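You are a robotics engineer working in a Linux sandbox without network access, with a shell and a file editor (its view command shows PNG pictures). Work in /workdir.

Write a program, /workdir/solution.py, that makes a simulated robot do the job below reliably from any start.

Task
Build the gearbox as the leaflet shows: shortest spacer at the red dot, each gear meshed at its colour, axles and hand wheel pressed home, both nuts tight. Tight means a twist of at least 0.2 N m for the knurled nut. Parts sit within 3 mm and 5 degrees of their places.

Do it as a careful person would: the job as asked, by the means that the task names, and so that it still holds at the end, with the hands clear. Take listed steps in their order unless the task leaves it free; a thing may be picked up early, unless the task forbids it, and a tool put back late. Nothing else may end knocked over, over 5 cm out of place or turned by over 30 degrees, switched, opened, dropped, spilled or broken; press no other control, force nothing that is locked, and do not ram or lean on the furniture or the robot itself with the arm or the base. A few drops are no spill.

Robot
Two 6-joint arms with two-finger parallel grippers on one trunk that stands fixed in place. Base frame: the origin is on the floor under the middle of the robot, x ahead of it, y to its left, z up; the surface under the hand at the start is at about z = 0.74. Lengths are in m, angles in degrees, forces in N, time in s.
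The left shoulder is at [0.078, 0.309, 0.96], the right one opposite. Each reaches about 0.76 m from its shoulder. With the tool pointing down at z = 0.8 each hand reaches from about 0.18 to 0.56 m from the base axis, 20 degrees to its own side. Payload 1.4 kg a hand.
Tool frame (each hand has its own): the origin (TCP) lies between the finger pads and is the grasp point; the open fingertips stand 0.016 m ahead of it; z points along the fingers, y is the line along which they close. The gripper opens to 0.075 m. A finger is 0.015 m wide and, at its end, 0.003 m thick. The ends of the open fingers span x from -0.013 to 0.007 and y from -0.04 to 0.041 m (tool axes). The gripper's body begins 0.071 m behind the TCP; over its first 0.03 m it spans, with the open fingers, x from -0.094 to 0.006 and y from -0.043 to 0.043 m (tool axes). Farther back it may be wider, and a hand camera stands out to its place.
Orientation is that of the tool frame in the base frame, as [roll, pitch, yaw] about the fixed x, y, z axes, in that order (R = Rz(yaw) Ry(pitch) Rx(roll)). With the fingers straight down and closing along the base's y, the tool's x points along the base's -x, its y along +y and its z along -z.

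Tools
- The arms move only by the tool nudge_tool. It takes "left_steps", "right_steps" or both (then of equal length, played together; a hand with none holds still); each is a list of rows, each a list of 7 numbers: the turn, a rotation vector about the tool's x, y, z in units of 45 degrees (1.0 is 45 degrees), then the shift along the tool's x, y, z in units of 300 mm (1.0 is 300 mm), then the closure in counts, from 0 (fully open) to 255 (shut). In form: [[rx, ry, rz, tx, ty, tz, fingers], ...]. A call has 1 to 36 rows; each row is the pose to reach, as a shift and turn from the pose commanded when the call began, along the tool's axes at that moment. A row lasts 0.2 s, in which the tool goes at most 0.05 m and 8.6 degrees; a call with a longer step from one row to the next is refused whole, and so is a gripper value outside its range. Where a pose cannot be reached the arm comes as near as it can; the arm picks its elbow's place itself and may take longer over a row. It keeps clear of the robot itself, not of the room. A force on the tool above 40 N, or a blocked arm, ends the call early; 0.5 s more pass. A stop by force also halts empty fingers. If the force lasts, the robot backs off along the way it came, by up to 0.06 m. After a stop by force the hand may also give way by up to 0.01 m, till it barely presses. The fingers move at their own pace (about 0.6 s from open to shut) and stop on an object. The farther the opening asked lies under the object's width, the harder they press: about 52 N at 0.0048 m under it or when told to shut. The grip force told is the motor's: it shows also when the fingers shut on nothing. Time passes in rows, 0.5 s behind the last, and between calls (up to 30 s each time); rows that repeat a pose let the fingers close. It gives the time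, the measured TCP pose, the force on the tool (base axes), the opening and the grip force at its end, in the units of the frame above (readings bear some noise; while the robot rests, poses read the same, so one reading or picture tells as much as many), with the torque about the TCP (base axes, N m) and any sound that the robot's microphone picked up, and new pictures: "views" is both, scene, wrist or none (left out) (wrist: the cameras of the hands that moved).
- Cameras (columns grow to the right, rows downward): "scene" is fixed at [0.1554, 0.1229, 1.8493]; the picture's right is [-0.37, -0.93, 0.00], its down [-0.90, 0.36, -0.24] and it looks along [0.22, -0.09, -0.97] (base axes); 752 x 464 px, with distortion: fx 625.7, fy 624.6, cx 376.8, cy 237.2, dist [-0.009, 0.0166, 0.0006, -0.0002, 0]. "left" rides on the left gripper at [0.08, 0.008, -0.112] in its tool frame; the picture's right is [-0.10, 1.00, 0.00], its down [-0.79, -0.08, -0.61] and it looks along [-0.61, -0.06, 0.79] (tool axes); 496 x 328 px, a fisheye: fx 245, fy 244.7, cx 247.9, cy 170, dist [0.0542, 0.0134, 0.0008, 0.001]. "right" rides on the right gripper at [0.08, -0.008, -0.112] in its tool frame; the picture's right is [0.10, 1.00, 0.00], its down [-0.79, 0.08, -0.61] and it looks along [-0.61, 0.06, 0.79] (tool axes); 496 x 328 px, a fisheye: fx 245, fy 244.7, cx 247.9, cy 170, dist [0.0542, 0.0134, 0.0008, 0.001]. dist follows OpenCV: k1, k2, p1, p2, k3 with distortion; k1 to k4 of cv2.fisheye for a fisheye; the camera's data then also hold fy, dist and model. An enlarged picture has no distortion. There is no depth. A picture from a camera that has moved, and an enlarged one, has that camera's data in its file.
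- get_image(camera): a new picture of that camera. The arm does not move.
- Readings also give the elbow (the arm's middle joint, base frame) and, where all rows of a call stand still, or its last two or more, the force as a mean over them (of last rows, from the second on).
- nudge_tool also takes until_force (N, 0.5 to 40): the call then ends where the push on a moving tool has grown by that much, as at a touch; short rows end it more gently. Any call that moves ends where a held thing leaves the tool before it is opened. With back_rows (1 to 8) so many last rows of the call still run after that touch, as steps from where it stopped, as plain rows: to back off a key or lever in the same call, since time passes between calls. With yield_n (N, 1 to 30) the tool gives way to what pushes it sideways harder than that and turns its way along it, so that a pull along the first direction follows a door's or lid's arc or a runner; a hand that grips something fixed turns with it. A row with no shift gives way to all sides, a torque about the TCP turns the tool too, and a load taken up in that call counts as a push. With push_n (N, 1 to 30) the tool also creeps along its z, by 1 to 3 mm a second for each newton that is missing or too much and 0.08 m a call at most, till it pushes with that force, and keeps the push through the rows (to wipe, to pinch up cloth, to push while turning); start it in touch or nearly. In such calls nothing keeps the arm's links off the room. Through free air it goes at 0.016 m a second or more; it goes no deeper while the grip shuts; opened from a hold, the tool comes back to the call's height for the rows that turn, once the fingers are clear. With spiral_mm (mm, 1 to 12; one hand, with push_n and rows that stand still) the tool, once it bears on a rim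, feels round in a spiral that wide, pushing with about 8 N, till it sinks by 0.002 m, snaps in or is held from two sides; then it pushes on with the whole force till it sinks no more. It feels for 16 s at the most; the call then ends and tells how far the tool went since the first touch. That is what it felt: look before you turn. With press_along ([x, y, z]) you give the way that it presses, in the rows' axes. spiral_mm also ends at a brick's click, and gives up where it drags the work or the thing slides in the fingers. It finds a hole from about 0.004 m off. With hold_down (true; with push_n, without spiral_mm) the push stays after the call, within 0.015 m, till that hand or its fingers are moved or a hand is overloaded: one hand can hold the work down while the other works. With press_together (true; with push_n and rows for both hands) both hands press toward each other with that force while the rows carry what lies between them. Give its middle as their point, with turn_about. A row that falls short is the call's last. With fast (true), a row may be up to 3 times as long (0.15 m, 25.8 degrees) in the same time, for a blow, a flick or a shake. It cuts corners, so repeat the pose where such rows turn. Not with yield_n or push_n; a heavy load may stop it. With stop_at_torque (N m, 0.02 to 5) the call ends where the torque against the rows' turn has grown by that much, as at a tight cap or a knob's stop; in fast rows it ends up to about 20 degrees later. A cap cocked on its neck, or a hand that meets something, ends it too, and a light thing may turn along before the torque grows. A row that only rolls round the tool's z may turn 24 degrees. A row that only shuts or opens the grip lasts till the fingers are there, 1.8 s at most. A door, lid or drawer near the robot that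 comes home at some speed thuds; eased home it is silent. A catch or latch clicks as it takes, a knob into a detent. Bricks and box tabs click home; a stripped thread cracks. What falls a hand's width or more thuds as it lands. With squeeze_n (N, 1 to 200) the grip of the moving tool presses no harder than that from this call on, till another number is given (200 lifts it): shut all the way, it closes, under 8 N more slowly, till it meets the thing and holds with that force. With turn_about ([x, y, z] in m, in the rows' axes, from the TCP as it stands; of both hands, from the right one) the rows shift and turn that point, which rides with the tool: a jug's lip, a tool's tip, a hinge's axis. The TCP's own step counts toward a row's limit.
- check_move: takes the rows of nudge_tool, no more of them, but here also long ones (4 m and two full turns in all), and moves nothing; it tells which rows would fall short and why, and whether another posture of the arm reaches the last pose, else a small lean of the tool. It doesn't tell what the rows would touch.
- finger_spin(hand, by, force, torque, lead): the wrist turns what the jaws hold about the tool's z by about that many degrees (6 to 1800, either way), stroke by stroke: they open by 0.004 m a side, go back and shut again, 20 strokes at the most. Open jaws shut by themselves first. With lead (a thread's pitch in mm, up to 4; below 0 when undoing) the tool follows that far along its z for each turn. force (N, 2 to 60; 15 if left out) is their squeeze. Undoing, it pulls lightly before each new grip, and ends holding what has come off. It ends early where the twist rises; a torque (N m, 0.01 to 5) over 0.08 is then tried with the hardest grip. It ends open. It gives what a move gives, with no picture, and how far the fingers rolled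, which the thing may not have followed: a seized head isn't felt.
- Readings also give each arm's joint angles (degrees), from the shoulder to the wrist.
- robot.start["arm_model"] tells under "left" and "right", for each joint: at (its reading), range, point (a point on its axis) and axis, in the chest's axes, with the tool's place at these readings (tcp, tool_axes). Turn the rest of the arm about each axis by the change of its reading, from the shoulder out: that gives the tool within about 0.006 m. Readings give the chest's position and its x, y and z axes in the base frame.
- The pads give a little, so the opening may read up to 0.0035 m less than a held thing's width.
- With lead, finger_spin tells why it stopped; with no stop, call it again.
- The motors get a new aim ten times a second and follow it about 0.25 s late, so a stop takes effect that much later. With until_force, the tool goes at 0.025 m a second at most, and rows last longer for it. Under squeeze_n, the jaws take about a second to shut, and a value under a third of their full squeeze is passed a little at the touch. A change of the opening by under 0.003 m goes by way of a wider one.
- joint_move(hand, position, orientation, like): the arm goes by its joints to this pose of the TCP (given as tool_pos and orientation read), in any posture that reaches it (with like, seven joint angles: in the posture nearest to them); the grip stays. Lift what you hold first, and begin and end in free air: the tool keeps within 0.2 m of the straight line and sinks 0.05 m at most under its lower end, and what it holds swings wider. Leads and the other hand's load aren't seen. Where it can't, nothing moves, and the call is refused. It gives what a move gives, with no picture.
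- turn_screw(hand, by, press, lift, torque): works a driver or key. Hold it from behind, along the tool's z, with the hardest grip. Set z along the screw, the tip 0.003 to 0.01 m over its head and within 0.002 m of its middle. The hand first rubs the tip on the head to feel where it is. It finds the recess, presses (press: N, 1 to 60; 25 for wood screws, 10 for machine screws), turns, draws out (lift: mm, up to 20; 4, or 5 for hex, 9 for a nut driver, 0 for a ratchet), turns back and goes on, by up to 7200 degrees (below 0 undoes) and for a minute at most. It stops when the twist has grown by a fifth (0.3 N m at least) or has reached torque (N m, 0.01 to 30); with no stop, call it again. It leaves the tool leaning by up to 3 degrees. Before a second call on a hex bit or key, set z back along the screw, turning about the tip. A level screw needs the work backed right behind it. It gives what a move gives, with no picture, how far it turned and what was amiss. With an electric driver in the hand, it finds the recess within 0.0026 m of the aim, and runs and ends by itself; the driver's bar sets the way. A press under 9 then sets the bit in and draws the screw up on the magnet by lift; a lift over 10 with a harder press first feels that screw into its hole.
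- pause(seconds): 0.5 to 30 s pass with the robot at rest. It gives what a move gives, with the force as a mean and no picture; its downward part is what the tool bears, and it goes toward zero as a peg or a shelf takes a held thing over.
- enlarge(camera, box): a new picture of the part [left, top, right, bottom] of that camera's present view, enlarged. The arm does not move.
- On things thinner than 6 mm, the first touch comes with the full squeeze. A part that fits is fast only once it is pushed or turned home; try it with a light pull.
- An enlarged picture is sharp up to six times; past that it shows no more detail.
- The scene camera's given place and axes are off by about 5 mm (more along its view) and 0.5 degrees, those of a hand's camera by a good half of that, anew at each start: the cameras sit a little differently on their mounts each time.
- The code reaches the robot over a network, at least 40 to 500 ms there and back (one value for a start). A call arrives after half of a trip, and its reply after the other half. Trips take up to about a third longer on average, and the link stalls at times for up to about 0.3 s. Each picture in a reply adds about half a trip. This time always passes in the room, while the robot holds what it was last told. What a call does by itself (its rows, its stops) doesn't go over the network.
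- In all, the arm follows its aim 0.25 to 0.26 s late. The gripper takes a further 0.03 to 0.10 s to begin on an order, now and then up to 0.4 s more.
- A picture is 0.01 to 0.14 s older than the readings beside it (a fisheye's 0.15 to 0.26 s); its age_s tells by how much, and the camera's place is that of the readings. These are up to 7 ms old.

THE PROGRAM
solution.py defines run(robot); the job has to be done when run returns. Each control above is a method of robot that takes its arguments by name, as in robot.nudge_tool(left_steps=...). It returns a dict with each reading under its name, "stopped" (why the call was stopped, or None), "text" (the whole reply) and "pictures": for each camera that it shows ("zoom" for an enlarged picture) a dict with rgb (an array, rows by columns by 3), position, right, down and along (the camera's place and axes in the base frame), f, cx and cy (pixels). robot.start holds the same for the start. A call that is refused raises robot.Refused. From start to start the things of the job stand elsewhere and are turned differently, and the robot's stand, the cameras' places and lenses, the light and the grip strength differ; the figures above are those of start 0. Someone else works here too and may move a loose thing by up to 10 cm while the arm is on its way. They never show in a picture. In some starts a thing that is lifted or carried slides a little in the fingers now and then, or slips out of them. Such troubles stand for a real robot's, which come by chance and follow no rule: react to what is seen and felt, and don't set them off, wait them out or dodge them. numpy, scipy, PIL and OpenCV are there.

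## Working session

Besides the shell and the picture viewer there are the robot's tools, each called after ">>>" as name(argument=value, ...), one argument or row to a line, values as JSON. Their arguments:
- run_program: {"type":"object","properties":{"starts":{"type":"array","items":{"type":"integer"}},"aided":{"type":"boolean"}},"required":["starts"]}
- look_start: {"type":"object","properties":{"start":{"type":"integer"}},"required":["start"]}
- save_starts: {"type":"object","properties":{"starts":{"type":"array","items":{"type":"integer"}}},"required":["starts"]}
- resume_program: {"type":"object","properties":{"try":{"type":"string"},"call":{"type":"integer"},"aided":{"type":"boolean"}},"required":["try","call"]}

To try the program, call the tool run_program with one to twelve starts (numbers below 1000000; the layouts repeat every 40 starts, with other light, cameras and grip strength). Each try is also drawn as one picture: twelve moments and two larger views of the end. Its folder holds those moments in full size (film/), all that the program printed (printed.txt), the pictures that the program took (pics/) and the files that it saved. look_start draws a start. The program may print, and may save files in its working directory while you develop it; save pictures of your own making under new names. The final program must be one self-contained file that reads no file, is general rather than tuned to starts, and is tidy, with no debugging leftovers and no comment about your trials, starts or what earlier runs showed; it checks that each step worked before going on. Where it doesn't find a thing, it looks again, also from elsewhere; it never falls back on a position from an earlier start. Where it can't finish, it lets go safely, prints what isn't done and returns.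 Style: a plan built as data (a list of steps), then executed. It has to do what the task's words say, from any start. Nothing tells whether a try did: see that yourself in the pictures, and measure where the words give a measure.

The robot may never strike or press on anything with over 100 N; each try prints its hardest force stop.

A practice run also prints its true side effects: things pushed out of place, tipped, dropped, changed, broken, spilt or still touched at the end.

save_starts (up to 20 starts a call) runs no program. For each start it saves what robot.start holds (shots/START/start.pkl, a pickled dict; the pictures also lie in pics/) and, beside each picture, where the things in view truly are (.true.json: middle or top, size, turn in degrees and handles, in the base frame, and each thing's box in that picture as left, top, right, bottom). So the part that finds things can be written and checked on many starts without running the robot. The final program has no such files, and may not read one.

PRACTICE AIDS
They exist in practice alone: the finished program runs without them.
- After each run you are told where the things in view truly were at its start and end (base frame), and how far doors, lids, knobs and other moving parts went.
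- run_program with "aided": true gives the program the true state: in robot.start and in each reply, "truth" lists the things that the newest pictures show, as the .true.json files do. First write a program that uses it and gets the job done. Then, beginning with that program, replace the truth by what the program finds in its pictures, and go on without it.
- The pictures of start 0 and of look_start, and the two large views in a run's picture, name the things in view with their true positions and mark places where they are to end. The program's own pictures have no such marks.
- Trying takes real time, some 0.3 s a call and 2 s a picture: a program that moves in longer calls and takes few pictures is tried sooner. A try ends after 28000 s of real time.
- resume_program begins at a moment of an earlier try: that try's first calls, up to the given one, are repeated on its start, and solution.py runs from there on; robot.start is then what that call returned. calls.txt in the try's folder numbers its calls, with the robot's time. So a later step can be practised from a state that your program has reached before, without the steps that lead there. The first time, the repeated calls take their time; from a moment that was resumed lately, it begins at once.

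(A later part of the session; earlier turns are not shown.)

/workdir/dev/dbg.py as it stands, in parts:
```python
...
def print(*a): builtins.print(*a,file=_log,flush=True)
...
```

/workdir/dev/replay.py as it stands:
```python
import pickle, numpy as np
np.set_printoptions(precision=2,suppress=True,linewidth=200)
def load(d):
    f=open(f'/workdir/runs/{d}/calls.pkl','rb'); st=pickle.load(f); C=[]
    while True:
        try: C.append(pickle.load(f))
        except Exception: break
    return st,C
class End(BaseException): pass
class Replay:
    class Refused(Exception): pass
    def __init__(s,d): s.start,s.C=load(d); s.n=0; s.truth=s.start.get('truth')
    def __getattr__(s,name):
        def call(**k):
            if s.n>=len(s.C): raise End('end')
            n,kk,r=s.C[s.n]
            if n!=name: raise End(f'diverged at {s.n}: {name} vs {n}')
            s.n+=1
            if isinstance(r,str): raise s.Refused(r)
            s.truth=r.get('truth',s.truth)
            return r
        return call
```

```bash
cd /workdir; cat dev/build.py dev/rec.py dev/dbg.py dev/x_full.py dev/tl.py dev/mv.py dev/cl.py dev/cases.py dev/ed.py
```

```text
import glob,sys
src=''.join(open(f).read() for f in sorted(glob.glob('/workdir/src/*.py'))).rstrip('\n')+'\n'
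open('/workdir/dev/sol.py','w').write(src)
if len(sys.argv)>1:
    if sys.argv[1]=='final': open('/workdir/solution.py','w').write(src)
    else: open('/workdir/solution.py','w').write(src+'\n\n'+''.join(open('/workdir/dev/'+f).read() for f in sys.argv[1:]))
import pickle, time
class Recorder:
    def __init__(s,robot):
        s.robot=robot; s.start=robot.start; s.Refused=robot.Refused; s.f=open('calls.pkl','wb'); s.n=0; s.truth=robot.start.get('truth')
        pickle.dump(robot.start,s.f)
    def __getattr__(s,name):
        def call(**k):
            s.n+=1
            try: r=getattr(s.robot,name)(**k)
            except s.Refused as e:
                pickle.dump((name,k,str(e)),s.f); s.f.flush(); raise
            pickle.dump((name,k,r),s.f); s.f.flush(); s.truth=r.get('truth',s.truth); return r
        return call
import sys; sys.path.insert(0,'/workdir/dev')
import viz, builtins, traceback
from PIL import Image as _I
_n=[0]; _log=open('log.txt','w')
def print(*a): builtins.print(*a,file=_log,flush=True)
def SN(shape): return next((k for k,v in KINDS.items() if v.shape is shape),None) or next((k for k,v in globals().items() if v is shape),'?')
def show(p,shape,f,solids):
    im=viz.overlay(globals(),p,[(shape,f.pose,solids)],25,gain=1.4); im=cv2.resize(im,(500,500),interpolation=cv2.INTER_AREA)
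    cv2.putText(im,f'{_n[0]} c{p.hand.robot.n} {f.support:.2f}',(3,22),0,.8,(255,0,255),2); _I.fromarray(im).save(f'v{_n[0]:03d}.jpg',quality=88); _n[0]+=1
def P6(m): t=untwist(m); return np.r_[t[:3],t[3:]/DEG]
def F(v): return '['+' '.join('%.1f'%x for x in np.ravel(v))+']'
_loc=open('locate.pkl','wb'); _locate=locate
def locate(p,shape,at,ways,spread,solids):
    f=_locate(p,shape,at,ways,spread,solids); who=sys._getframe(1).f_code.co_name
    near=[(a,s.corners) for a,s in solids if norm(a[:2,3]-at[:2,3])<200]
    pickle.dump((_n[0],who,p.hand.robot.n,p.hand.name,p.hand.error,p.hand.white,p.read,p.width,SN(shape),at,ways,spread,near,f.pose,f.support),_loc); _loc.flush()
    print(f'   v{_n[0]} {who} {SN(shape)} {f.support:.2f}',F(f.pose[:3,3]-at[:3,3]),F(rotvec(f.pose@inv(at))/DEG)); show(p,shape,f,solids); return f
_fit=fit
def fit(pictures,shape,at,spread,reaches,solids=(),*a,**k):
    f=_fit(pictures,shape,at,spread,reaches,solids,*a,**k)
    if sys._getframe(1).f_code.co_name=='see_base':
        print(f'   v{_n[0]} base {f.support:.2f}',F(f.pose[:3,3]-at[:3,3]),F(rotvec(f.pose@inv(at))/DEG)); show(pictures[0],shape,f,solids)
    return f
def TR(robot,name,near):
    c=[t for t in robot.truth or [] if name in t['name']]
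    if not c: return None
    t=min(c,key=lambda t:norm(1000*np.array(t['centre'][:2])-near[:2,3])); return 'T'+str([round(1000*v) for v in t['centre'][:2]+t['foot_top_z']]+[t['tilt'],t['yaw']])
def extra(r): return [l for l in r['text'].split('\n') if not l.startswith(('left_','right_','chest','time','left j','right j'))]
NM={'12 mm spacer':'shortest spacer','24 mm spacer':'short spacer','36 mm spacer':'long spacer','48 mm spacer':'longest spacer'}
def TP(robot,part): return TR(robot,NM.get(part.name,part.name.replace(' gear',' gearbox gear')),part.pose)
def OFF(s): return F(rot(-s.hand.bearing(s.seat[:3,3])*UP)@s.seat[:3,:3]@s.offset[:3,3])+(F(rotvec(s.offset)/DEG) if s.part.shape is BRIDGE else '')
_go=Mounting.go
def go(s,*h,**k):
    try: _go(s,*h,**k)
    finally: print(f'  c{s.hand.robot.n} go',F(h),'off',OFF(s),'F',F(s.hand.force),s.hand.reply['stopped'] or '',*extra(s.hand.reply))
Mounting.go=go

def _consts():
    G=globals(); d={k:v for k,v in G.items() if isinstance(v,(type,Shape)) and not k.startswith('_')}
    for k,v in KINDS.items(): d['K'+k]=v; d['S'+k]=v.shape
    return d
def checkpoint(job,robot,i):
    ids={id(v):k for k,v in _consts().items()}; ids[id(robot)]='robot'
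    class P(pickle.Pickler):
        def persistent_id(s,o): return ids.get(id(o))
    with open(f'ck{i}.pkl','wb') as f: P(f).dump((job,robot.n))
def restore(d,i,robot):
    C=_consts(); C['robot']=robot
    class U(pickle.Unpickler):
        def persistent_load(s,k): return C[k]
    job,robot.n=U(open(f'/workdir/runs/{d}/ck{i}.pkl','rb')).load(); return job
_tt=Screwing.turn_to
def tt(s,*a,**k):
    r=_tt(s,*a,**k); h=s.hand
    if 'stop_at_torque' in k: print(f'  c{h.robot.n} stroke {h.name} %.0f yaw %.0f'%(s.lean/DEG,(s.yaw-s.middle)/DEG),'w %.1f'%h.width,'off',F(h.tool[:3,3]-s.hold(s.yaw)[:3,3]),'F',F(h.force),'M',h.reply[h.name+'_moment'][2],*[e[:50] for e in extra(h.reply)])
    return r
Screwing.turn_to=tt
_pick=pick
def pick(r,b):
    print(f' c{r.hand.robot.n} pick',r.part.name,F(r.part.pose[:2,3]),r.hand.name,'cost %.1f lean %.0f yaws %.0f %.0f drop %d high %d'%(r.cost,r.lean/DEG,r.pick_yaw/DEG,r.place_yaw/DEG,r.drop,r.high)); _pick(r,b); print('  width %.1f'%r.hand.width)
_carry_out=Job.carry_out
def carry_out(job,step):
    robot=job.hands[0].robot; i=PLAN.index(step); checkpoint(job,robot,i)
    print(f'== step {i} call {robot.n} t {max(h.reply["time"] for h in job.hands)} real {time.time()-_t0:.0f}',step.part)
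    _carry_out(job,step); print(' RESULT',TP(robot,job.bench.mounted(step)),'base',TR(robot,'base',job.bench.base))
Job.carry_out=carry_out; _t0=time.time()
_run=run
def run(robot):
    robot=Recorder(robot)
    try: _run(robot)
    except Exception: print(traceback.format_exc())
    robot.get_image(camera='scene'); print('END',robot.n,round(time.time()-_t0))
import sys; sys.path.insert(0,'/workdir/dev')
from replay import load
st,C=load(sys.argv[1]); o=sum(1 for _ in open(f'/workdir/runs/{sys.argv[1]}/calls.txt'))-len(C); seen=set()
for i,(n,k,r) in enumerate(C):
    if isinstance(r,str): continue
    for t in r.get('truth',[]):
        if any(a in t['name'] for a in sys.argv[2:]):
            s=(t['name'],*[round(1000*v) for v in t['centre'][:2]+t['foot_top_z']],t['tilt'],t['yaw'])
            if s not in seen: seen.add(s); print(i+1+o,n,*s)
import sys,glob; sys.path.insert(0,'/workdir/dev')
import viz,numpy as np
from PIL import Image
d=glob.glob(f'/workdir/runs/{sys.argv[1]}*' if '_' not in sys.argv[1] else f'/workdir/runs/{sys.argv[1]}')[0]; fs=sorted(glob.glob(d+'/v*.jpg'))
if len(sys.argv)>2:
    ix=[]
    for a in sys.argv[2:]:
        a=a.split('-'); ix+=range(int(a[0]),int(a[-1])+1)
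    fs=[fs[i] for i in ix if i<len(fs)]
viz.grid([np.array(Image.open(f)) for f in fs],min(len(fs),5 if len(fs)>8 else 4),size=300 if len(fs)>8 else 380)
import sys; sys.path.insert(0,'/workdir/dev')
from replay import load
import numpy as np,glob
d=glob.glob(f'/workdir/runs/{sys.argv[1]}*' if '_' not in sys.argv[1] else f'/workdir/runs/{sys.argv[1]}')[0]
st,C=load(d.split('/')[-1]); o=sum(1 for _ in open(d+'/calls.txt'))-len(C)
a,b=map(int,sys.argv[2].split('-'))
for i in range(a,min(b+1,len(C)+o+1)):
    n,k,r=C[i-1-o]
    if isinstance(r,str): print(i,n,'REFUSED',r); continue
    h=k.get('hand') or k.get('camera') or ('left' if 'left_steps' in k else 'right')
    if h+'_tool_pos' not in r: print(i,n,h); continue
    ex=[l for l in r['text'].split('\n') if not l.startswith(('left_','right_','chest','time','left j','right j'))]
    print(i,n[:5],h[0],len(k.get(h+'_steps',[])),r['time'],[round(1000*v) for v in r[h+'_tool_pos']],[round(v) for v in r[h+'_joint angles']],[round(v) for v in r[h+'_ft_force']],round(1000*r[h+'_grip_width'],1),*[e[:110] for e in ex])
import sys,pickle,glob; sys.path.insert(0,'/workdir/dev')
import sol
from sol import *
import viz
from replay import load
def cases(run):
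    d=glob.glob(f'/workdir/runs/{run}*' if '_' not in run else f'/workdir/runs/{run}')[0]; st,C=load(d.split('/')[-1]); o=sum(1 for _ in open(d+'/calls.txt'))-len(C)
    if 'arm_model' not in st or o: st=pickle.load(open(f'/workdir/shots/{int(d.split("start")[1])%40}/start.pkl','rb'))
    class R: start=st
    f=open(d+'/locate.pkl','rb'); out={}
    while True:
        try: n,who,c,hn,err,white,read,width,sn,at,ways,spread,near,fp,sup=pickle.load(f)
        except EOFError: break
        h=Hand(R,hn); h.error,h.white,h.read,h.width=err,white,read,width
        lens=C[c-1-o][2]['pictures']; lens=lens.get('zoom') or lens[hn]; h.read_mount=inv(read)@camera_pose(lens)
        out[n]=dict(n=n,who=who,p=Picture(lens,h),name=sn,shape=KINDS[sn].shape if sn in KINDS else getattr(sol,sn,None),at=at,ways=ways,spread=spread,near=near,pose=fp,sup=sup,C=C,c=c-1-o)
    return out
def solids(c): return [(a,Solid(s)) for a,s in c['near']]
def F(v): return '['+' '.join('%.1f'%x for x in np.ravel(v))+']'
def ov(c,shape,at,gain=1.3,crop=30): return viz.overlay(vars(sol),c['p'],[(shape,at,solids(c))],crop,gain=gain)
def sub(f,a,b):
    f='/workdir/'+f; s=open(f).read(); assert s.count(a)==1,(f,a,s.count(a)); open(f,'w').write(s.replace(a,b))
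```

```bash
cd /workdir; sed -n 335,369p runs/026_start0/log.txt | cut -c1-200
```

```text
   v144 see_rod_top STUD 0.72 [0.1 0.3 -0.0] [0.0 0.1 -0.0]
  c473 go [34.0] off [0.4 -0.8 34.6][0.5 0.1 -0.2] F [1.8 -0.7 -1.0] 
  c474 go [24.0] off [-0.8 -0.9 24.3][0.3 -0.3 -0.2] F [-3.0 2.6 0.1] 
  c475 go [13.0] off [-0.1 -0.3 15.0][0.3 -0.3 -0.1] F [-1.1 -0.4 0.5] 
  c476 go [-0.3] off [0.1 -0.3 0.9][0.3 -0.2 -0.1] F [-0.3 0.4 0.3] 
  c477 go [1.3] off [0.2 -0.8 1.2][0.3 -0.2 -0.2] F [1.2 -0.5 -0.6] 
   v145 base 0.98 [0.1 -0.4 0.8] [-0.1 -0.1 -0.1]
   v146 see_seated bridge 0.91 [-0.2 0.3 -0.2] [-0.1 0.1 -0.0]
 RESULT T[424, 61, 824, 830, 0, 174.0] base T[424, 61, 740, 844, 0, 174.0]
== step 15 call 482 t 807.7 real 1596 nut
 c483 pick nut [460.5 -155.0] right cost 1.7 lean 35 yaws 20 40 drop 0 high 0
   v147 see_loose nut 0.88 [-1.6 1.1 1.1] [-0.0 -0.0 -0.0]
   v148 see_loose nut 0.70 [0.4 0.1 0.9] [-0.1 -0.0 -0.0]
  width 24.6
   v149 see_grip nut 0.82 [-0.3 -0.3 0.2] [-0.0 0.1 -0.0]
   v150 base 0.94 [-2.3 1.9 -0.3] [-0.0 0.0 0.2]
   v151 see_rod_top STUD 0.70 [-0.0 0.8 0.0] [-0.0 0.0 0.0]
  c494 go [28.0] off [-0.8 -0.3 29.6] F [-0.5 -0.9 0.5] 
  c495 go [18.0] off [-1.7 0.3 18.8] F [-1.7 -1.7 0.7] 
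  c496 go [7.0] off [2.0 -0.7 13.6] F [-0.1 0.6 8.2] 
  c497 go [28.0] off [0.7 -0.6 26.2] F [-2.0 -1.6 -1.7] 
  c498 go [18.0] off [-0.9 -0.3 19.1] F [-1.1 -0.3 1.6] 
  c499 go [7.0] off [-1.7 -0.4 9.1] F [0.5 -0.5 0.9] 
  c500 go [9.1] off [-1.0 -0.3 9.6] F [-4.5 -3.1 -1.4] 
   v152 base 0.49 [0.1 1.1 0.9] [-0.0 0.1 -1.4]
Looking again, since the base plate is not where it was.
   v153 base 0.02 [0.4 -2.3 0.2] [-0.0 -0.0 1.0]
Looking again, since the base plate is not where it was.
   v154 base 0.03 [0.2 -0.3 -0.0] [0.0 0.0 1.0]
Looking again, since the base plate is not where it was.
   v155 base 0.02 [1.6 0.5 0.3] [0.0 0.0 1.1]
Looking again, since the base plate is not where it was.
   v156 base 0.12 [1.6 1.1 2.1] [0.0 -0.0 0.2]
Stopped, since the base plate is not where it was. Not done: nut, nut, hand wheel
END 641 2054
```

```bash
cd /workdir; python3 dev/mv.py 026_start0 149-156; python3 dev/tl.py 026_start0 base nut | tail -20; python3 dev/cl.py 026_start0 500-506
```

```text
1 nudge_tool gearbox base 424 61 740 844 0 174.0
641 get_image knurled nut 531 49 836 849 0 66.0
641 get_image knurled nut 511 -137 744 757 0 -179.0
500 nudge r 1 847.2 [524, 51, 869] [36, 50, 0, 64, 29, 85, -4] [-4, -3, -1] 24.6
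501 nudge r 1 848.2 [525, 52, 870] [36, 50, 0, 64, 28, 85, -4] [-2, -2, 0] 30.6
502 nudge r 4 849.6 [524, 52, 888] [36, 49, 0, 61, 32, 85, -4] [-2, -2, -1] 30.6
503 nudge r 36 858.0 [361, -403, 976] [-17, 9, 0, 94, 66, 87, -26] [3, -1, 0] 30.6
504 nudge r 7 860.0 [254, -436, 989] [-31, -1, 0, 103, 76, 88, -32] [2, -1, 1] 30.6
505 nudge l 35 867.7 [525, 58, 870] [27, 36, 0, 87, 20, 88, 1] [1, 0, 1] 40.0
506 enlarge left
```

View /tmp/a.png

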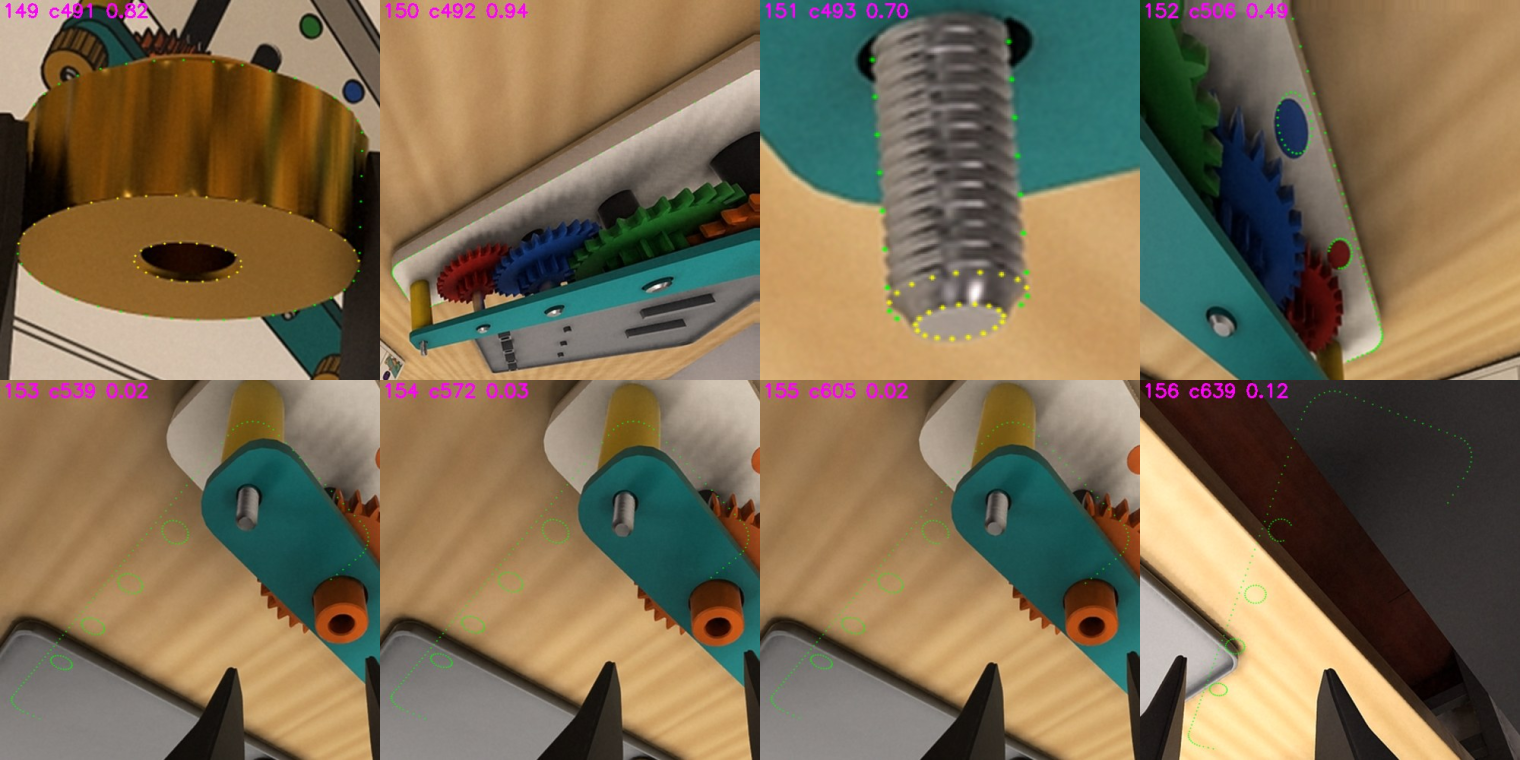

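```bash
cd /workdir; cat > dev/sm.py <<'E'
import sys,glob,re
for d in sorted(glob.glob(f'/workdir/runs/{sys.argv[1]}_start*'),key=lambda d:int(d.split('start')[1])):
    L=open(d+'/log.txt').read().split('\n'); steps=[]; low=[]
    for l in L:
        if l.startswith('== step'): steps.append(dict(c=int(l.split()[4]),t=float(l.split()[6]),taps=0,pick=[],st=0)); last=None
        elif not steps: continue
        m=re.match(r'\s+c\d+ go \[(-?[\d.]+)\]',l)
        if m:
            h=float(m[1])
            if last is not None and abs(last-h-11)<.01: steps[-1]['taps']+=1
            last=h
        if ' stroke ' in l: steps[-1]['st']+=1
        m=re.search(r'pick .*\] (\w+) cost (\S+) lean (\d+)',l)
        if m: steps[-1]['pick'].append(m[1][0]+m[3])
        m=re.match(r'\s+v(\d+) (.*?) (\d\.\d\d) \[',l)
        if m and float(m[3])<float(sys.argv[2] if len(sys.argv)>2 else .55) and 'rod_top' not in m[2]: low.append(f'{len(steps)-1}:v{m[1]} {m[2].replace("see_","")} {m[3]}')
    print(d.split('/')[-1],' '.join(f"{'+'.join(s['pick'])}:{s['taps']}"+(f"/{s['st']}" if s['st'] else '') for s in steps), L[-2])
    if low: print('    low',' | '.join(low))
E
python3 dev/sm.py 026
```

```text
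026_start0 l20:1 l20:1 l20:1 l20:1 l20:1 l0:1 l0:2 l0:1 r30:1 r20:1 r15:1 r0:5 r35:2 r35:1 l5:1 r35:2 END 641 2054
    low 5:v43 grip 24 mm spacer 0.39 | 5:v44 grip 24 mm spacer 0.48 | 5:v45 grip 24 mm spacer 0.39 | 5:v46 grip 24 mm spacer 0.40 | 6:v57 grip 36 mm spacer 0.42 | 6:v58 grip 36 mm spacer 0.44 | 6:v59 grip 36 mm spacer 0.34 | 6:v60 grip 36 mm spacer 0.39 | 7:v70 grip 48 mm spacer 0.40 | 7:v71 grip 48 mm spacer 0.50 | 7:v72 grip 48 mm spacer 0.38 | 7:v73 grip 48 mm spacer 0.39 | 11:v105 grip orange gear 0.46 | 11:v106 grip orange gear 0.47 | 11:v107 grip orange gear 0.28 | 11:v108 grip orange gear 0.32 | 11:v114 grip orange gear 0.48 | 11:v116 grip orange gear 0.37 | 11:v117 grip orange gear 0.37 | 15:v152 base 0.49 | 15:v153 base 0.02 | 15:v154 base 0.03 | 15:v155 base 0.02 | 15:v156 base 0.12
026_start1 l20:1 l20:1 l20:1 l20:1 l20:1 l0:1 l0:1 l0:1 r0:1 r0:1 l0:1 r20:1 r0:1 r35:4 l0:20 r0:2/15 r25:1/15 r20:6 END 841 3966
    low 11:v82 grip orange gear 0.53 | 11:v83 grip orange gear 0.45 | 11:v85 grip orange gear 0.41 | 11:v86 grip orange gear 0.49 | 11:v87 grip orange gear 0.40 | 11:v88 grip orange gear 0.26 | 11:v92 seated orange gear 0.52 | 12:v99 seated pillar 0.43
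026_start2 l20:1 l20:5 l20:1 l20:1 l20:1 l5:1 l0:1 l0:1 r0:9 r0:1 r0:1 r20:1 r10:1 l30:1 l10:1 r0:2/15 r25:1/15 r20:20 END 824 3522
    low 11:v89 grip orange gear 0.54 | 11:v91 grip orange gear 0.50 | 11:v92 grip orange gear 0.37 | 11:v93 grip orange gear 0.43 | 11:v94 grip orange gear 0.39 | 11:v95 grip orange gear 0.26
026_start3 l20:1 l25:1 l25:1 l30:1 l25:1 l25:1 l30:2 l35:1 l50:1 r45:1 l30:1 r30+r30:1 l20:1 r35:1 l35:4 l50:16/15 r45:4/17 r30:2 END 851 3735
    low 8:v61 grip red gear 0.49 | 8:v62 grip red gear 0.43 | 8:v64 grip red gear 0.41 | 8:v65 grip red gear 0.48 | 11:v84 loose orange gear 0.02 | 11:v88 grip orange gear 0.36 | 11:v90 grip orange gear 0.36 | 11:v91 grip orange gear 0.51 | 11:v92 grip orange gear 0.34 | 11:v93 grip orange gear 0.27 | 14:v113 loose bridge 0.49 | 14:v114 loose bridge 0.50 | 14:v115 loose bridge 0.48 | 14:v130 seated bridge 0.35 | 15:v134 loose nut 0.53 | 15:v135 loose nut 0.52 | 15:v138 grip nut 0.48 | 15:v139 grip nut 0.34 | 15:v140 grip nut 0.49 | 15:v141 grip nut 0.30 | 15:v142 grip nut 0.26 | 15:v146 grip nut 0.43 | 15:v147 grip nut 0.52 | 15:v148 grip nut 0.30 | 15:v149 grip nut 0.43 | 15:v150 grip nut 0.25 | 15:v151 grip nut 0.35 | 15:v155 grip nut 0.40 | 15:v156 grip nut 0.49 | 15:v157 grip nut 0.32 | 15:v158 grip nut 0.48 | 15:v159 grip nut 0.27 | 15:v160 grip nut 0.35 | 15:v164 grip nut 0.42 | 15:v165 grip nut 0.50 | 15:v166 grip nut 0.30 | 15:v167 grip nut 0.50 | 15:v168 grip nut 0.26 | 15:v169 grip nut 0.35 | 15:v173 grip nut 0.39 | 15:v174 grip nut 0.49 | 15:v175 grip nut 0.30 | 15:v176 grip nut 0.48 | 15:v177 grip nut 0.26 | 15:v178 grip nut 0.35 | 15:v182 grip nut 0.35 | 15:v183 grip nut 0.51 | 15:v184 grip nut 0.34 | 15:v186 grip nut 0.23 | 15:v187 grip nut 0.35 | 16:v196 loose nut 0.47 | 16:v197 loose nut 0.48 | 16:v198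 grip nut 0.52 | 16:v199 grip nut 0.51 | 16:v200 grip nut 0.43 | 16:v201 grip nut 0.31 | 16:v202 grip nut 0.34 | 16:v203 grip nut 0.33 | 16:v204 grip nut 0.40 | 16:v207 grip nut 0.52 | 16:v208 grip nut 0.53 | 16:v209 grip nut 0.42 | 16:v210 grip nut 0.28 | 16:v211 grip nut 0.34 | 16:v212 grip nut 0.29 | 16:v213 grip nut 0.33
026_start4 l20:1 l20:1 l20:1 l20:2 l15:1 l5:1 l15:1 l20:1 l40:1 r45:1 l25+r35:1 r30:1 l0:1 r30:1 l5:2 r50:1/15 r25:2/17 r30:3 END 911 3809
    low 10:v75 loose green gear 0.00 | 11:v87 grip orange gear 0.54 | 11:v88 grip orange gear 0.35 | 11:v89 grip orange gear 0.40 | 11:v90 grip orange gear 0.36 | 11:v91 grip orange gear 0.43 | 11:v92 grip orange gear 0.30 | 11:v93 grip orange gear 0.25 | 12:v104 seated pillar 0.47 | 14:v113 loose bridge 0.44 | 15:v123 loose nut 0.54 | 15:v124 loose nut 0.50 | 15:v125 grip nut 0.48 | 15:v126 grip nut 0.53 | 15:v127 grip nut 0.40 | 15:v128 grip nut 0.35 | 15:v129 grip nut 0.44 | 15:v130 grip nut 0.24 | 15:v131 grip nut 0.23 | 17:v158 seated hand wheel 0.11 | 17:v160 seated hand wheel 0.08 | 17:v162 seated hand wheel 0.11 | 17:v164 seated hand wheel 0.13 | 17:v166 seated hand wheel 0.10 | 17:v168 seated hand wheel 0.10 | 17:v170 seated hand wheel 0.07 | 17:v172 seated hand wheel 0.08 | 17:v174 seated hand wheel 0.11 | 17:v175 base 0.43 | 17:v176 base 0.06
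026_start5 l20:2 l20:1 l25:7 l25:1 l20:1 l0:2 l20:1 l30:3 l40:1 r55:1 l25:1 l50:1 r35:2 r50+l35:1 l10:1 r35:1/15 l50:1/21 l30:2 END 783 3267
    low 5:v49 grip 24 mm spacer 0.53 | 5:v52 grip 24 mm spacer 0.51 | 11:v100 loose orange gear 0.49 | 13:v119 loose pillar 0.43 | 16:v151 loose nut 0.51 | 16:v152 loose nut 0.49 | 16:v153 grip nut 0.48 | 16:v154 grip nut 0.51 | 16:v155 grip nut 0.37 | 16:v156 grip nut 0.34 | 16:v157 grip nut 0.49 | 16:v158 grip nut 0.31 | 16:v159 grip nut 0.32 | 16:v168 seated nut 0.32
026_start6 l20:2 l25:1 l25:1 l30:1 l0:1 l25:1 l0:1 l0:4 r45:1 r50:1 l20:1 l45:1 r30:1 l55:1 l5:1 l35:1/15 l45:1/15 l50:11 END 716 3090
    low 4:v33 grip 12 mm spacer 0.51 | 4:v35 grip 12 mm spacer 0.36 | 6:v53 grip 36 mm spacer 0.42 | 6:v54 grip 36 mm spacer 0.41 | 6:v55 grip 36 mm spacer 0.35 | 6:v56 grip 36 mm spacer 0.36 | 7:v65 grip 48 mm spacer 0.48 | 7:v67 grip 48 mm spacer 0.35 | 7:v68 grip 48 mm spacer 0.43 | 7:v69 grip 48 mm spacer 0.42 | 7:v70 grip 48 mm spacer 0.36 | 7:v75 grip 48 mm spacer 0.50 | 7:v76 grip 48 mm spacer 0.41 | 7:v77 grip 48 mm spacer 0.43 | 7:v78 grip 48 mm spacer 0.36 | 7:v79 grip 48 mm spacer 0.34 | 14:v129 loose bridge 0.29 | 16:v150 loose nut 0.54 | 16:v153 grip nut 0.38 | 16:v154 grip nut 0.29 | 16:v155 grip nut 0.47 | 16:v156 grip nut 0.23 | 16:v157 grip nut 0.43 | 17:v168 grip hand wheel 0.52 | 17:v170 grip hand wheel 0.42 | 17:v171 grip hand wheel 0.50 | 17:v172 grip hand wheel 0.28 | 17:v173 grip hand wheel 0.52 | 17:v178 grip hand wheel 0.45 | 17:v180 grip hand wheel 0.27 | 17:v181 grip hand wheel 0.47 | 17:v185 grip hand wheel 0.46 | 17:v186 grip hand wheel 0.44 | 17:v187 grip hand wheel 0.52 | 17:v188 grip hand wheel 0.26 | 17:v189 grip hand wheel 0.41 | 17:v193 grip hand wheel 0.51 | 17:v194 grip hand wheel 0.46 | 17:v195 grip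 hand wheel 0.50 | 17:v196 grip hand wheel 0.31 | 17:v197 grip hand wheel 0.35
026_start7 l20:1 l20:1 l20:1 l20:1 l0:1 l0:1 l0:1 l0:1 r15:1 r25:1 l0+l20:1 l35:1 l0:1 l30:1 l0:1 r0:2/15 :0 END 716 2723
    low 4:v34 grip 12 mm spacer 0.52 | 4:v36 grip 12 mm spacer 0.39 | 5:v47 grip 24 mm spacer 0.43 | 5:v48 grip 24 mm spacer 0.41 | 5:v49 grip 24 mm spacer 0.34 | 5:v50 grip 24 mm spacer 0.41 | 6:v61 grip 36 mm spacer 0.44 | 6:v62 grip 36 mm spacer 0.49 | 6:v63 grip 36 mm spacer 0.40 | 6:v64 grip 36 mm spacer 0.44 | 10:v91 loose green gear 0.11 | 11:v104 grip orange gear 0.46 | 11:v106 grip orange gear 0.40 | 11:v107 grip orange gear 0.34 | 11:v108 grip orange gear 0.36 | 11:v109 grip orange gear 0.30 | 12:v117 grip pillar 0.45 | 12:v119 grip pillar 0.31 | 12:v120 grip pillar 0.34 | 12:v121 grip pillar 0.28 | 12:v122 grip pillar 0.24 | 12:v126 seated pillar 0.24 | 12:v128 seated pillar 0.19
026_start8 l20:1 l20:1 l20:1 l20:1 l20:3 l0:1 l0:1 l0:1 r25:1 r20:1 l0:1 r15:1 r30:1 r25:1 l0:1 r30:7/17 r0:4/15 r0:2 END 733 3201
    low 5:v43 grip 24 mm spacer 0.42 | 5:v44 grip 24 mm spacer 0.44 | 5:v45 grip 24 mm spacer 0.33 | 5:v46 grip 24 mm spacer 0.42 | 6:v56 grip 36 mm spacer 0.41 | 6:v57 grip 36 mm spacer 0.48 | 6:v58 grip 36 mm spacer 0.33 | 6:v59 grip 36 mm spacer 0.37 | 7:v69 grip 48 mm spacer 0.36 | 7:v70 grip 48 mm spacer 0.42 | 7:v71 grip 48 mm spacer 0.33 | 7:v72 grip 48 mm spacer 0.41 | 11:v102 grip orange gear 0.44 | 11:v103 grip orange gear 0.53 | 11:v104 grip orange gear 0.42 | 11:v105 grip orange gear 0.33 | 11:v106 grip orange gear 0.40 | 11:v107 grip orange gear 0.27
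026_start9 l20:1 l20:2 l20:2 l20:2 l20:1 l20:1 l15:2 l20:1 l45+l50:1 r50:1 l15:1 r35:1 l20:1 r35:1 l10+l10:1 l35:1/15 r30:3/19 l30:2 END 798 3378
    low 8:v60 loose red gear 0.24 | 9:v70 loose blue gear 0.47 | 11:v89 grip orange gear 0.34 | 11:v91 grip orange gear 0.36 | 11:v92 grip orange gear 0.30 | 11:v93 grip orange gear 0.26 | 11:v94 grip orange gear 0.25 | 14:v115 loose bridge 0.46 | 14:v116 loose bridge 0.42 | 14:v117 loose bridge 0.41 | 14:v118 loose bridge 0.48 | 14:v119 loose bridge 0.47 | 14:v120 loose bridge 0.39 | 14:v121 loose bridge 0.46 | 14:v122 loose bridge 0.38 | 14:v123 grip bridge 0.47 | 14:v124 grip bridge 0.43 | 14:v125 grip bridge 0.52 | 14:v126 grip bridge 0.34 | 14:v127 grip bridge 0.27 | 14:v128 grip bridge 0.24 | 14:v129 grip bridge 0.30 | 14:v130 loose bridge 0.44 | 14:v131 loose bridge 0.47
026_start10 l20:1 l20:1 l20:1 l20:1 l5:1 l0:1 l0:1 l0:1 r20:7 r15:9 r0:1 r0:1 r25:1 r40:1 l5:2 r20:1/15 r20:2/15 r0+r0:5 END 896 3820
    low 7:v53 grip 48 mm spacer 0.52 | 7:v54 grip 48 mm spacer 0.48 | 7:v55 grip 48 mm spacer 0.50 | 7:v56 grip 48 mm spacer 0.40 | 7:v57 grip 48 mm spacer 0.50 | 8:v77 grip red gear 0.40 | 8:v78 grip red gear 0.39 | 8:v79 grip red gear 0.28 | 8:v80 grip red gear 0.20 | 11:v110 grip orange gear 0.53 | 11:v111 grip orange gear 0.54 | 11:v112 grip orange gear 0.32 | 11:v113 grip orange gear 0.31 | 13:v131 seated pillar 0.50 | 17:v162 loose hand wheel 0.00 | 17:v170 seated hand wheel 0.15 | 17:v172 seated hand wheel 0.18 | 17:v174 seated hand wheel 0.17 | 17:v176 seated hand wheel 0.10 | 17:v178 seated hand wheel 0.14 | 17:v180 seated hand wheel 0.13 | 17:v182 seated hand wheel 0.10 | 17:v184 seated hand wheel 0.12 | 17:v186 seated hand wheel 0.13 | 17:v188 seated hand wheel 0.10 | 17:v190 seated hand wheel 0.14 | 17:v192 seated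 hand wheel 0.09
026_start11 l20:1 l20:1 l20:3 l20:1 l20:1 l5:1 l20:1 l25:1 r20:1 r25:1 l15:1 r40:1 r0:2 r35+l35:1 l10:1 r0:1/15 l50+l50+l50+l50+l50:0 END 733 2819
    low 10:v81 seated green gear 0.44 | 11:v85 grip orange gear 0.39 | 11:v87 grip orange gear 0.43 | 11:v88 grip orange gear 0.36 | 11:v89 grip orange gear 0.26 | 11:v90 grip orange gear 0.29 | 12:v102 seated pillar 0.49 | 15:v128 grip nut 0.53 | 15:v130 grip nut 0.49 | 15:v131 grip nut 0.44 | 16:v140 loose nut 0.36 | 16:v142 loose nut 0.39 | 16:v144 loose nut 0.39 | 16:v146 loose nut 0.36 | 16:v148 loose nut 0.35
```

```bash
cd /workdir; grep -n "== step 17" -A48 runs/026_start4/log.txt | cut -c1-170; python3 dev/mv.py 026_start4 152-160 175
```

```text
389:== step 17 call 712 t 1623.0 real 3223 hand wheel
390- c714 pick hand wheel [291.5 -256.0] right cost 1.3 lean 30 yaws 50 50 drop 0 high 0
391-   v152 see_loose hand wheel 0.82 [3.4 2.7 -1.2] [0.0 -0.1 0.0]
392-   v153 see_loose hand wheel 0.81 [1.0 -0.3 -1.3] [-0.0 -0.1 -0.0]
393-   v154 see_loose hand wheel 0.78 [-0.2 0.5 -1.4] [0.0 -0.0 -0.0]
394-  width 42.0
395-   v155 see_grip hand wheel 0.84 [0.5 0.6 0.8] [0.1 -1.0 0.0]
396-   v156 base 0.98 [-0.8 0.3 -1.0] [-0.1 0.2 0.0]
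397-  c726 go [24.0] off [2.6 -7.2 23.5] F [-4.2 -3.0 -0.2] 
398-  c727 go [14.0] off [0.3 -7.8 12.5] F [0.6 0.8 -0.2] 
399-  c728 go [3.0] off [3.3 -4.3 7.4] F [-4.0 -4.6 5.5] 
400-  c729 go [24.0] off [2.8 -1.4 20.6] F [-1.8 -1.3 -0.4] 
401-  c730 go [14.0] off [-0.2 -1.8 10.7] F [1.3 2.3 0.9] 
402-  c731 go [3.0] off [2.2 -1.0 7.4] F [2.3 0.6 8.9] 
403-  c732 go [-8.0] off [3.1 -1.2 4.8] F [-3.8 -4.2 20.7] 
404-  c733 go [-11.0] off [3.6 -1.0 4.5] F [-3.6 -4.0 21.8] 
405-  c734 go [-14.0] off [3.7 -1.0 3.6] F [-5.7 -6.3 25.4] 
406-  c735 go [-17.0] off [3.6 -0.9 1.8] F [-6.2 -6.6 26.9] 
407-  c736 go [-20.0] off [3.0 -0.4 -0.4] F [-5.8 -6.9 27.9] 
408-  c737 go [-23.0] off [2.7 -0.5 -2.5] F [-8.6 -9.8 28.9] 
409-  c738 go [-26.0] off [1.1 -0.3 -5.2] F [-6.9 -8.2 33.1] 
410-  c739 go [-3.7] off [4.3 -0.6 5.6] F [-5.6 -6.3 12.9] 
411-   v157 base 0.97 [1.5 -1.5 -0.7] [-0.0 0.2 -0.1]
412-   v158 see_seated hand wheel 0.11 [-0.1 0.2 2.9] [-0.1 0.2 0.0]
413-   v159 base 0.95 [-0.3 0.7 -0.0] [0.0 0.1 0.0]
414-   v160 see_seated hand wheel 0.08 [0.1 0.0 5.7] [-0.1 0.0 0.0]
415-   v161 base 0.92 [-1.3 1.1 -0.7] [-0.1 0.1 0.1]
416-   v162 see_seated hand wheel 0.11 [0.2 -0.3 0.9] [0.2 0.2 -0.0]
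417-Looking again, since the hand wheel is not to be seen at its seat.
418-   v163 base 0.95 [2.1 -1.6 0.3] [-0.0 0.1 -0.2]
419-   v164 see_seated hand wheel 0.13 [-0.1 0.1 1.0] [0.0 -0.1 -0.0]
420-   v165 base 0.61 [-1.3 -0.8 1.3] [-0.4 -0.6 -0.2]
421-   v166 see_seated hand wheel 0.10 [-0.0 -0.1 5.4] [0.2 -0.1 0.0]
422-   v167 base 0.98 [-0.1 2.2 0.5] [-0.0 -0.0 0.4]
423-   v168 see_seated hand wheel 0.10 [0.0 0.1 1.1] [0.0 0.1 -0.0]
424-Looking again, since the hand wheel is not to be seen at its seat.
425-   v169 base 0.94 [1.3 -1.3 0.3] [-0.0 0.1 -0.2]
426-   v170 see_seated hand wheel 0.07 [-0.1 -0.1 1.7] [0.1 -0.2 -0.0]
427-   v171 base 0.97 [-1.1 0.2 -0.7] [-0.0 0.1 0.1]
428-   v172 see_seated hand wheel 0.08 [-0.1 -0.1 -1.6] [0.1 0.0 -0.0]
429-   v173 base 0.99 [-0.8 1.2 -0.6] [-0.1 0.0 0.1]
430-   v174 see_seated hand wheel 0.11 [-0.0 0.2 -0.5] [-0.2 0.1 -0.0]
431-Looking again, since the hand wheel is not to be seen at its seat.
432-   v175 base 0.43 [4.5 7.5 -2.3] [-0.1 0.2 1.3]
433-Looking again, since the base plate is not where it was.
434-   v176 base 0.06 [2.0 -0.3 -1.2] [-0.0 0.1 -2.0]
435-Stopped, since the base plate is not where it was. Not done: hand wheel
436-END 911 3809
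```

View /tmp/a.png

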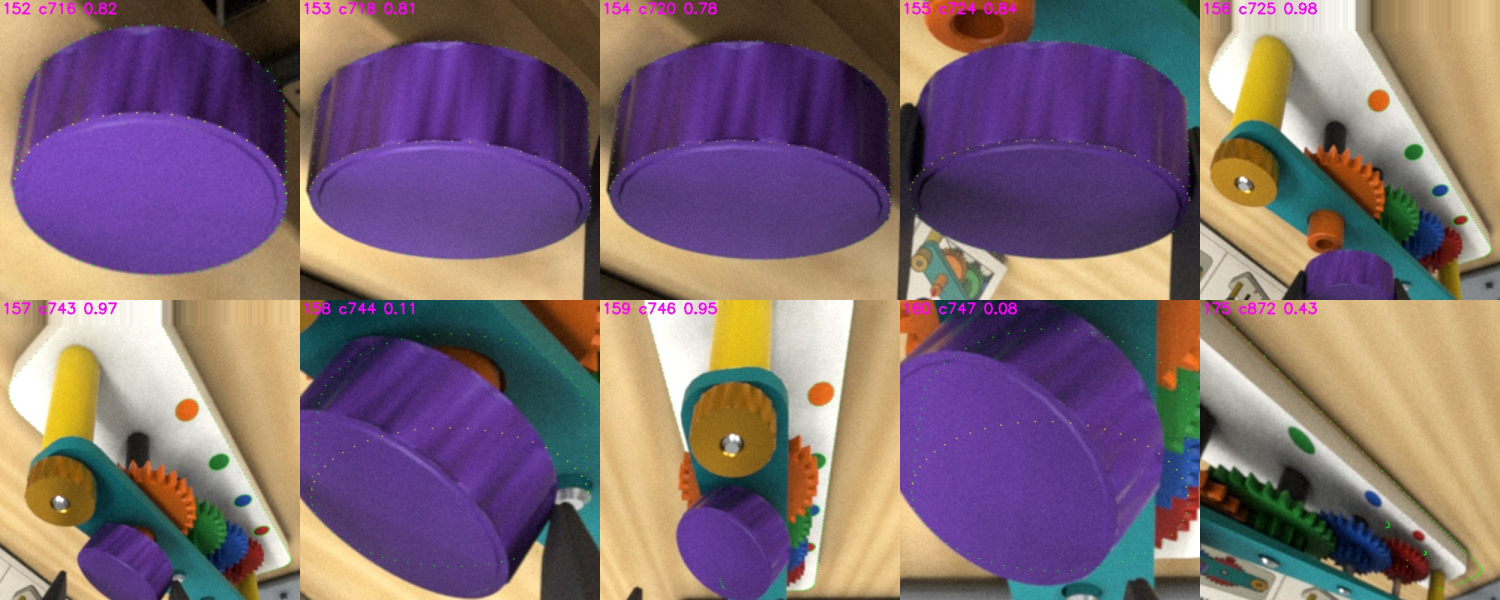

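```bash
cd /workdir; for s in 1 2 3 5 6 8 9; do echo "== $s"; grep -E "RESULT|built" runs/026_start$s/log.txt | tail -4 | cut -c1-70; grep "see_seated" runs/026_start$s/log.txt | tail -3;  done; python3 - <<'E'
import sys; sys.path.insert(0,'/workdir/dev')
import viz,glob,numpy as np
from PIL import Image
print(sorted(glob.glob('/workdir/runs/026_start1/film/*'))[-4:], Image.open('/workdir/runs/026_start1/film.png').size)
E
```

```text
== 1
 RESULT None base T[428, 35, 740, 844, 0, 117.0]
 RESULT None base T[428, 35, 740, 844, 0, 117.0]
 RESULT None base T[426, 34, 740, 844, 0, 119.0]
The gearbox is built.
   v153 see_seated nut 0.82 [-0.3 -0.3 0.3] [0.2 0.0 -0.0]
   v163 see_seated nut 0.84 [0.6 1.0 -1.7] [-0.4 0.2 0.0]
   v171 see_seated hand wheel 0.77 [0.2 1.1 -0.6] [-0.2 0.3 -0.0]
== 2
 RESULT None base T[400, 42, 740, 844, 0, 117.0]
 RESULT None base T[400, 42, 740, 844, 0, 117.0]
 RESULT T[372, 96, 834, 850, 0, -5.0] base T[400, 42, 740, 844, 0, 117
The gearbox is built.
   v135 see_seated nut 0.80 [-0.2 -0.5 0.5] [0.2 -0.1 -0.0]
   v146 see_seated nut 0.89 [-0.8 -0.2 -0.8] [0.0 -0.7 0.0]
   v164 see_seated hand wheel 0.71 [0.3 0.6 -0.5] [-0.2 0.2 -0.0]
== 3
 RESULT T[545, 151, 830, 843, 0, -3.0] base T[543, 43, 740, 844, 0, -9
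 RESULT T[546, 151, 830, 843, 0, -2.0] base T[544, 43, 740, 844, 0, -9
 RESULT None base T[544, 43, 740, 844, 0, -91.0]
The gearbox is built.
   v194 see_seated nut 0.78 [-0.4 0.2 -0.1] [-0.1 -0.3 0.0]
   v221 see_seated nut 0.63 [-0.3 -0.1 -0.5] [0.1 -0.2 -0.0]
   v227 see_seated hand wheel 0.65 [0.4 -0.0 -0.3] [-0.0 0.3 -0.0]
== 5
 RESULT None base T[522, 153, 740, 844, 0, -1.0]
 RESULT None base T[523, 154, 740, 844, 0, -1.0]
 RESULT None base T[523, 154, 740, 844, 0, -1.0]
The gearbox is built.
   v168 see_seated nut 0.32 [-0.1 0.0 -0.6] [-0.2 0.3 -0.0]
   v170 see_seated nut 0.71 [-0.2 0.1 -0.3] [0.0 -0.2 0.0]
   v176 see_seated hand wheel 0.72 [0.6 -0.1 -0.4] [0.1 0.0 -0.0]
== 6
 RESULT None base T[467, 167, 740, 844, 0, 89.0]
 RESULT None base T[467, 167, 740, 844, 0, 89.0]
 RESULT None base T[467, 167, 740, 844, 0, 89.0]
The gearbox is built.
   v147 see_seated nut 0.75 [-0.3 0.4 0.6] [-0.1 -0.3 0.0]
   v164 see_seated nut 0.77 [-0.3 0.3 0.3] [-0.1 -0.2 0.0]
   v200 see_seated hand wheel 0.66 [0.2 -0.3 0.1] [0.1 -0.0 -0.0]
== 8
 RESULT None base T[394, 88, 740, 844, 0, 157.0]
 RESULT None base T[394, 88, 740, 844, 0, 157.0]
 RESULT None base T[394, 88, 740, 844, 0, 157.0]
The gearbox is built.
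   v153 see_seated nut 0.72 [-0.2 0.3 0.2] [-0.1 -0.3 0.0]
   v167 see_seated nut 0.74 [-0.4 0.5 0.2] [-0.3 -0.2 -0.0]
   v173 see_seated hand wheel 0.82 [1.0 0.0 -1.2] [0.1 0.3 -0.0]
== 9
 RESULT None base T[505, 106, 740, 844, 0, -87.0]
 RESULT None base T[505, 105, 740, 844, 0, -87.0]
 RESULT None base T[505, 105, 740, 844, 0, -87.0]
The gearbox is built.
   v154 see_seated nut 0.79 [-0.4 0.2 0.1] [-0.0 -0.4 -0.0]
   v166 see_seated nut 0.70 [-0.2 0.3 -0.1] [-0.2 -0.2 -0.0]
   v172 see_seated hand wheel 0.67 [0.1 -0.4 -0.7] [-0.0 0.2 0.0]
['/workdir/runs/026_start1/film/08_1173s.png', '/workdir/runs/026_start1/film/09_1447s.png', '/workdir/runs/026_start1/film/10_1693s.png', '/workdir/runs/026_start1/film/11_1971s.png'] (1280, 1000)
```

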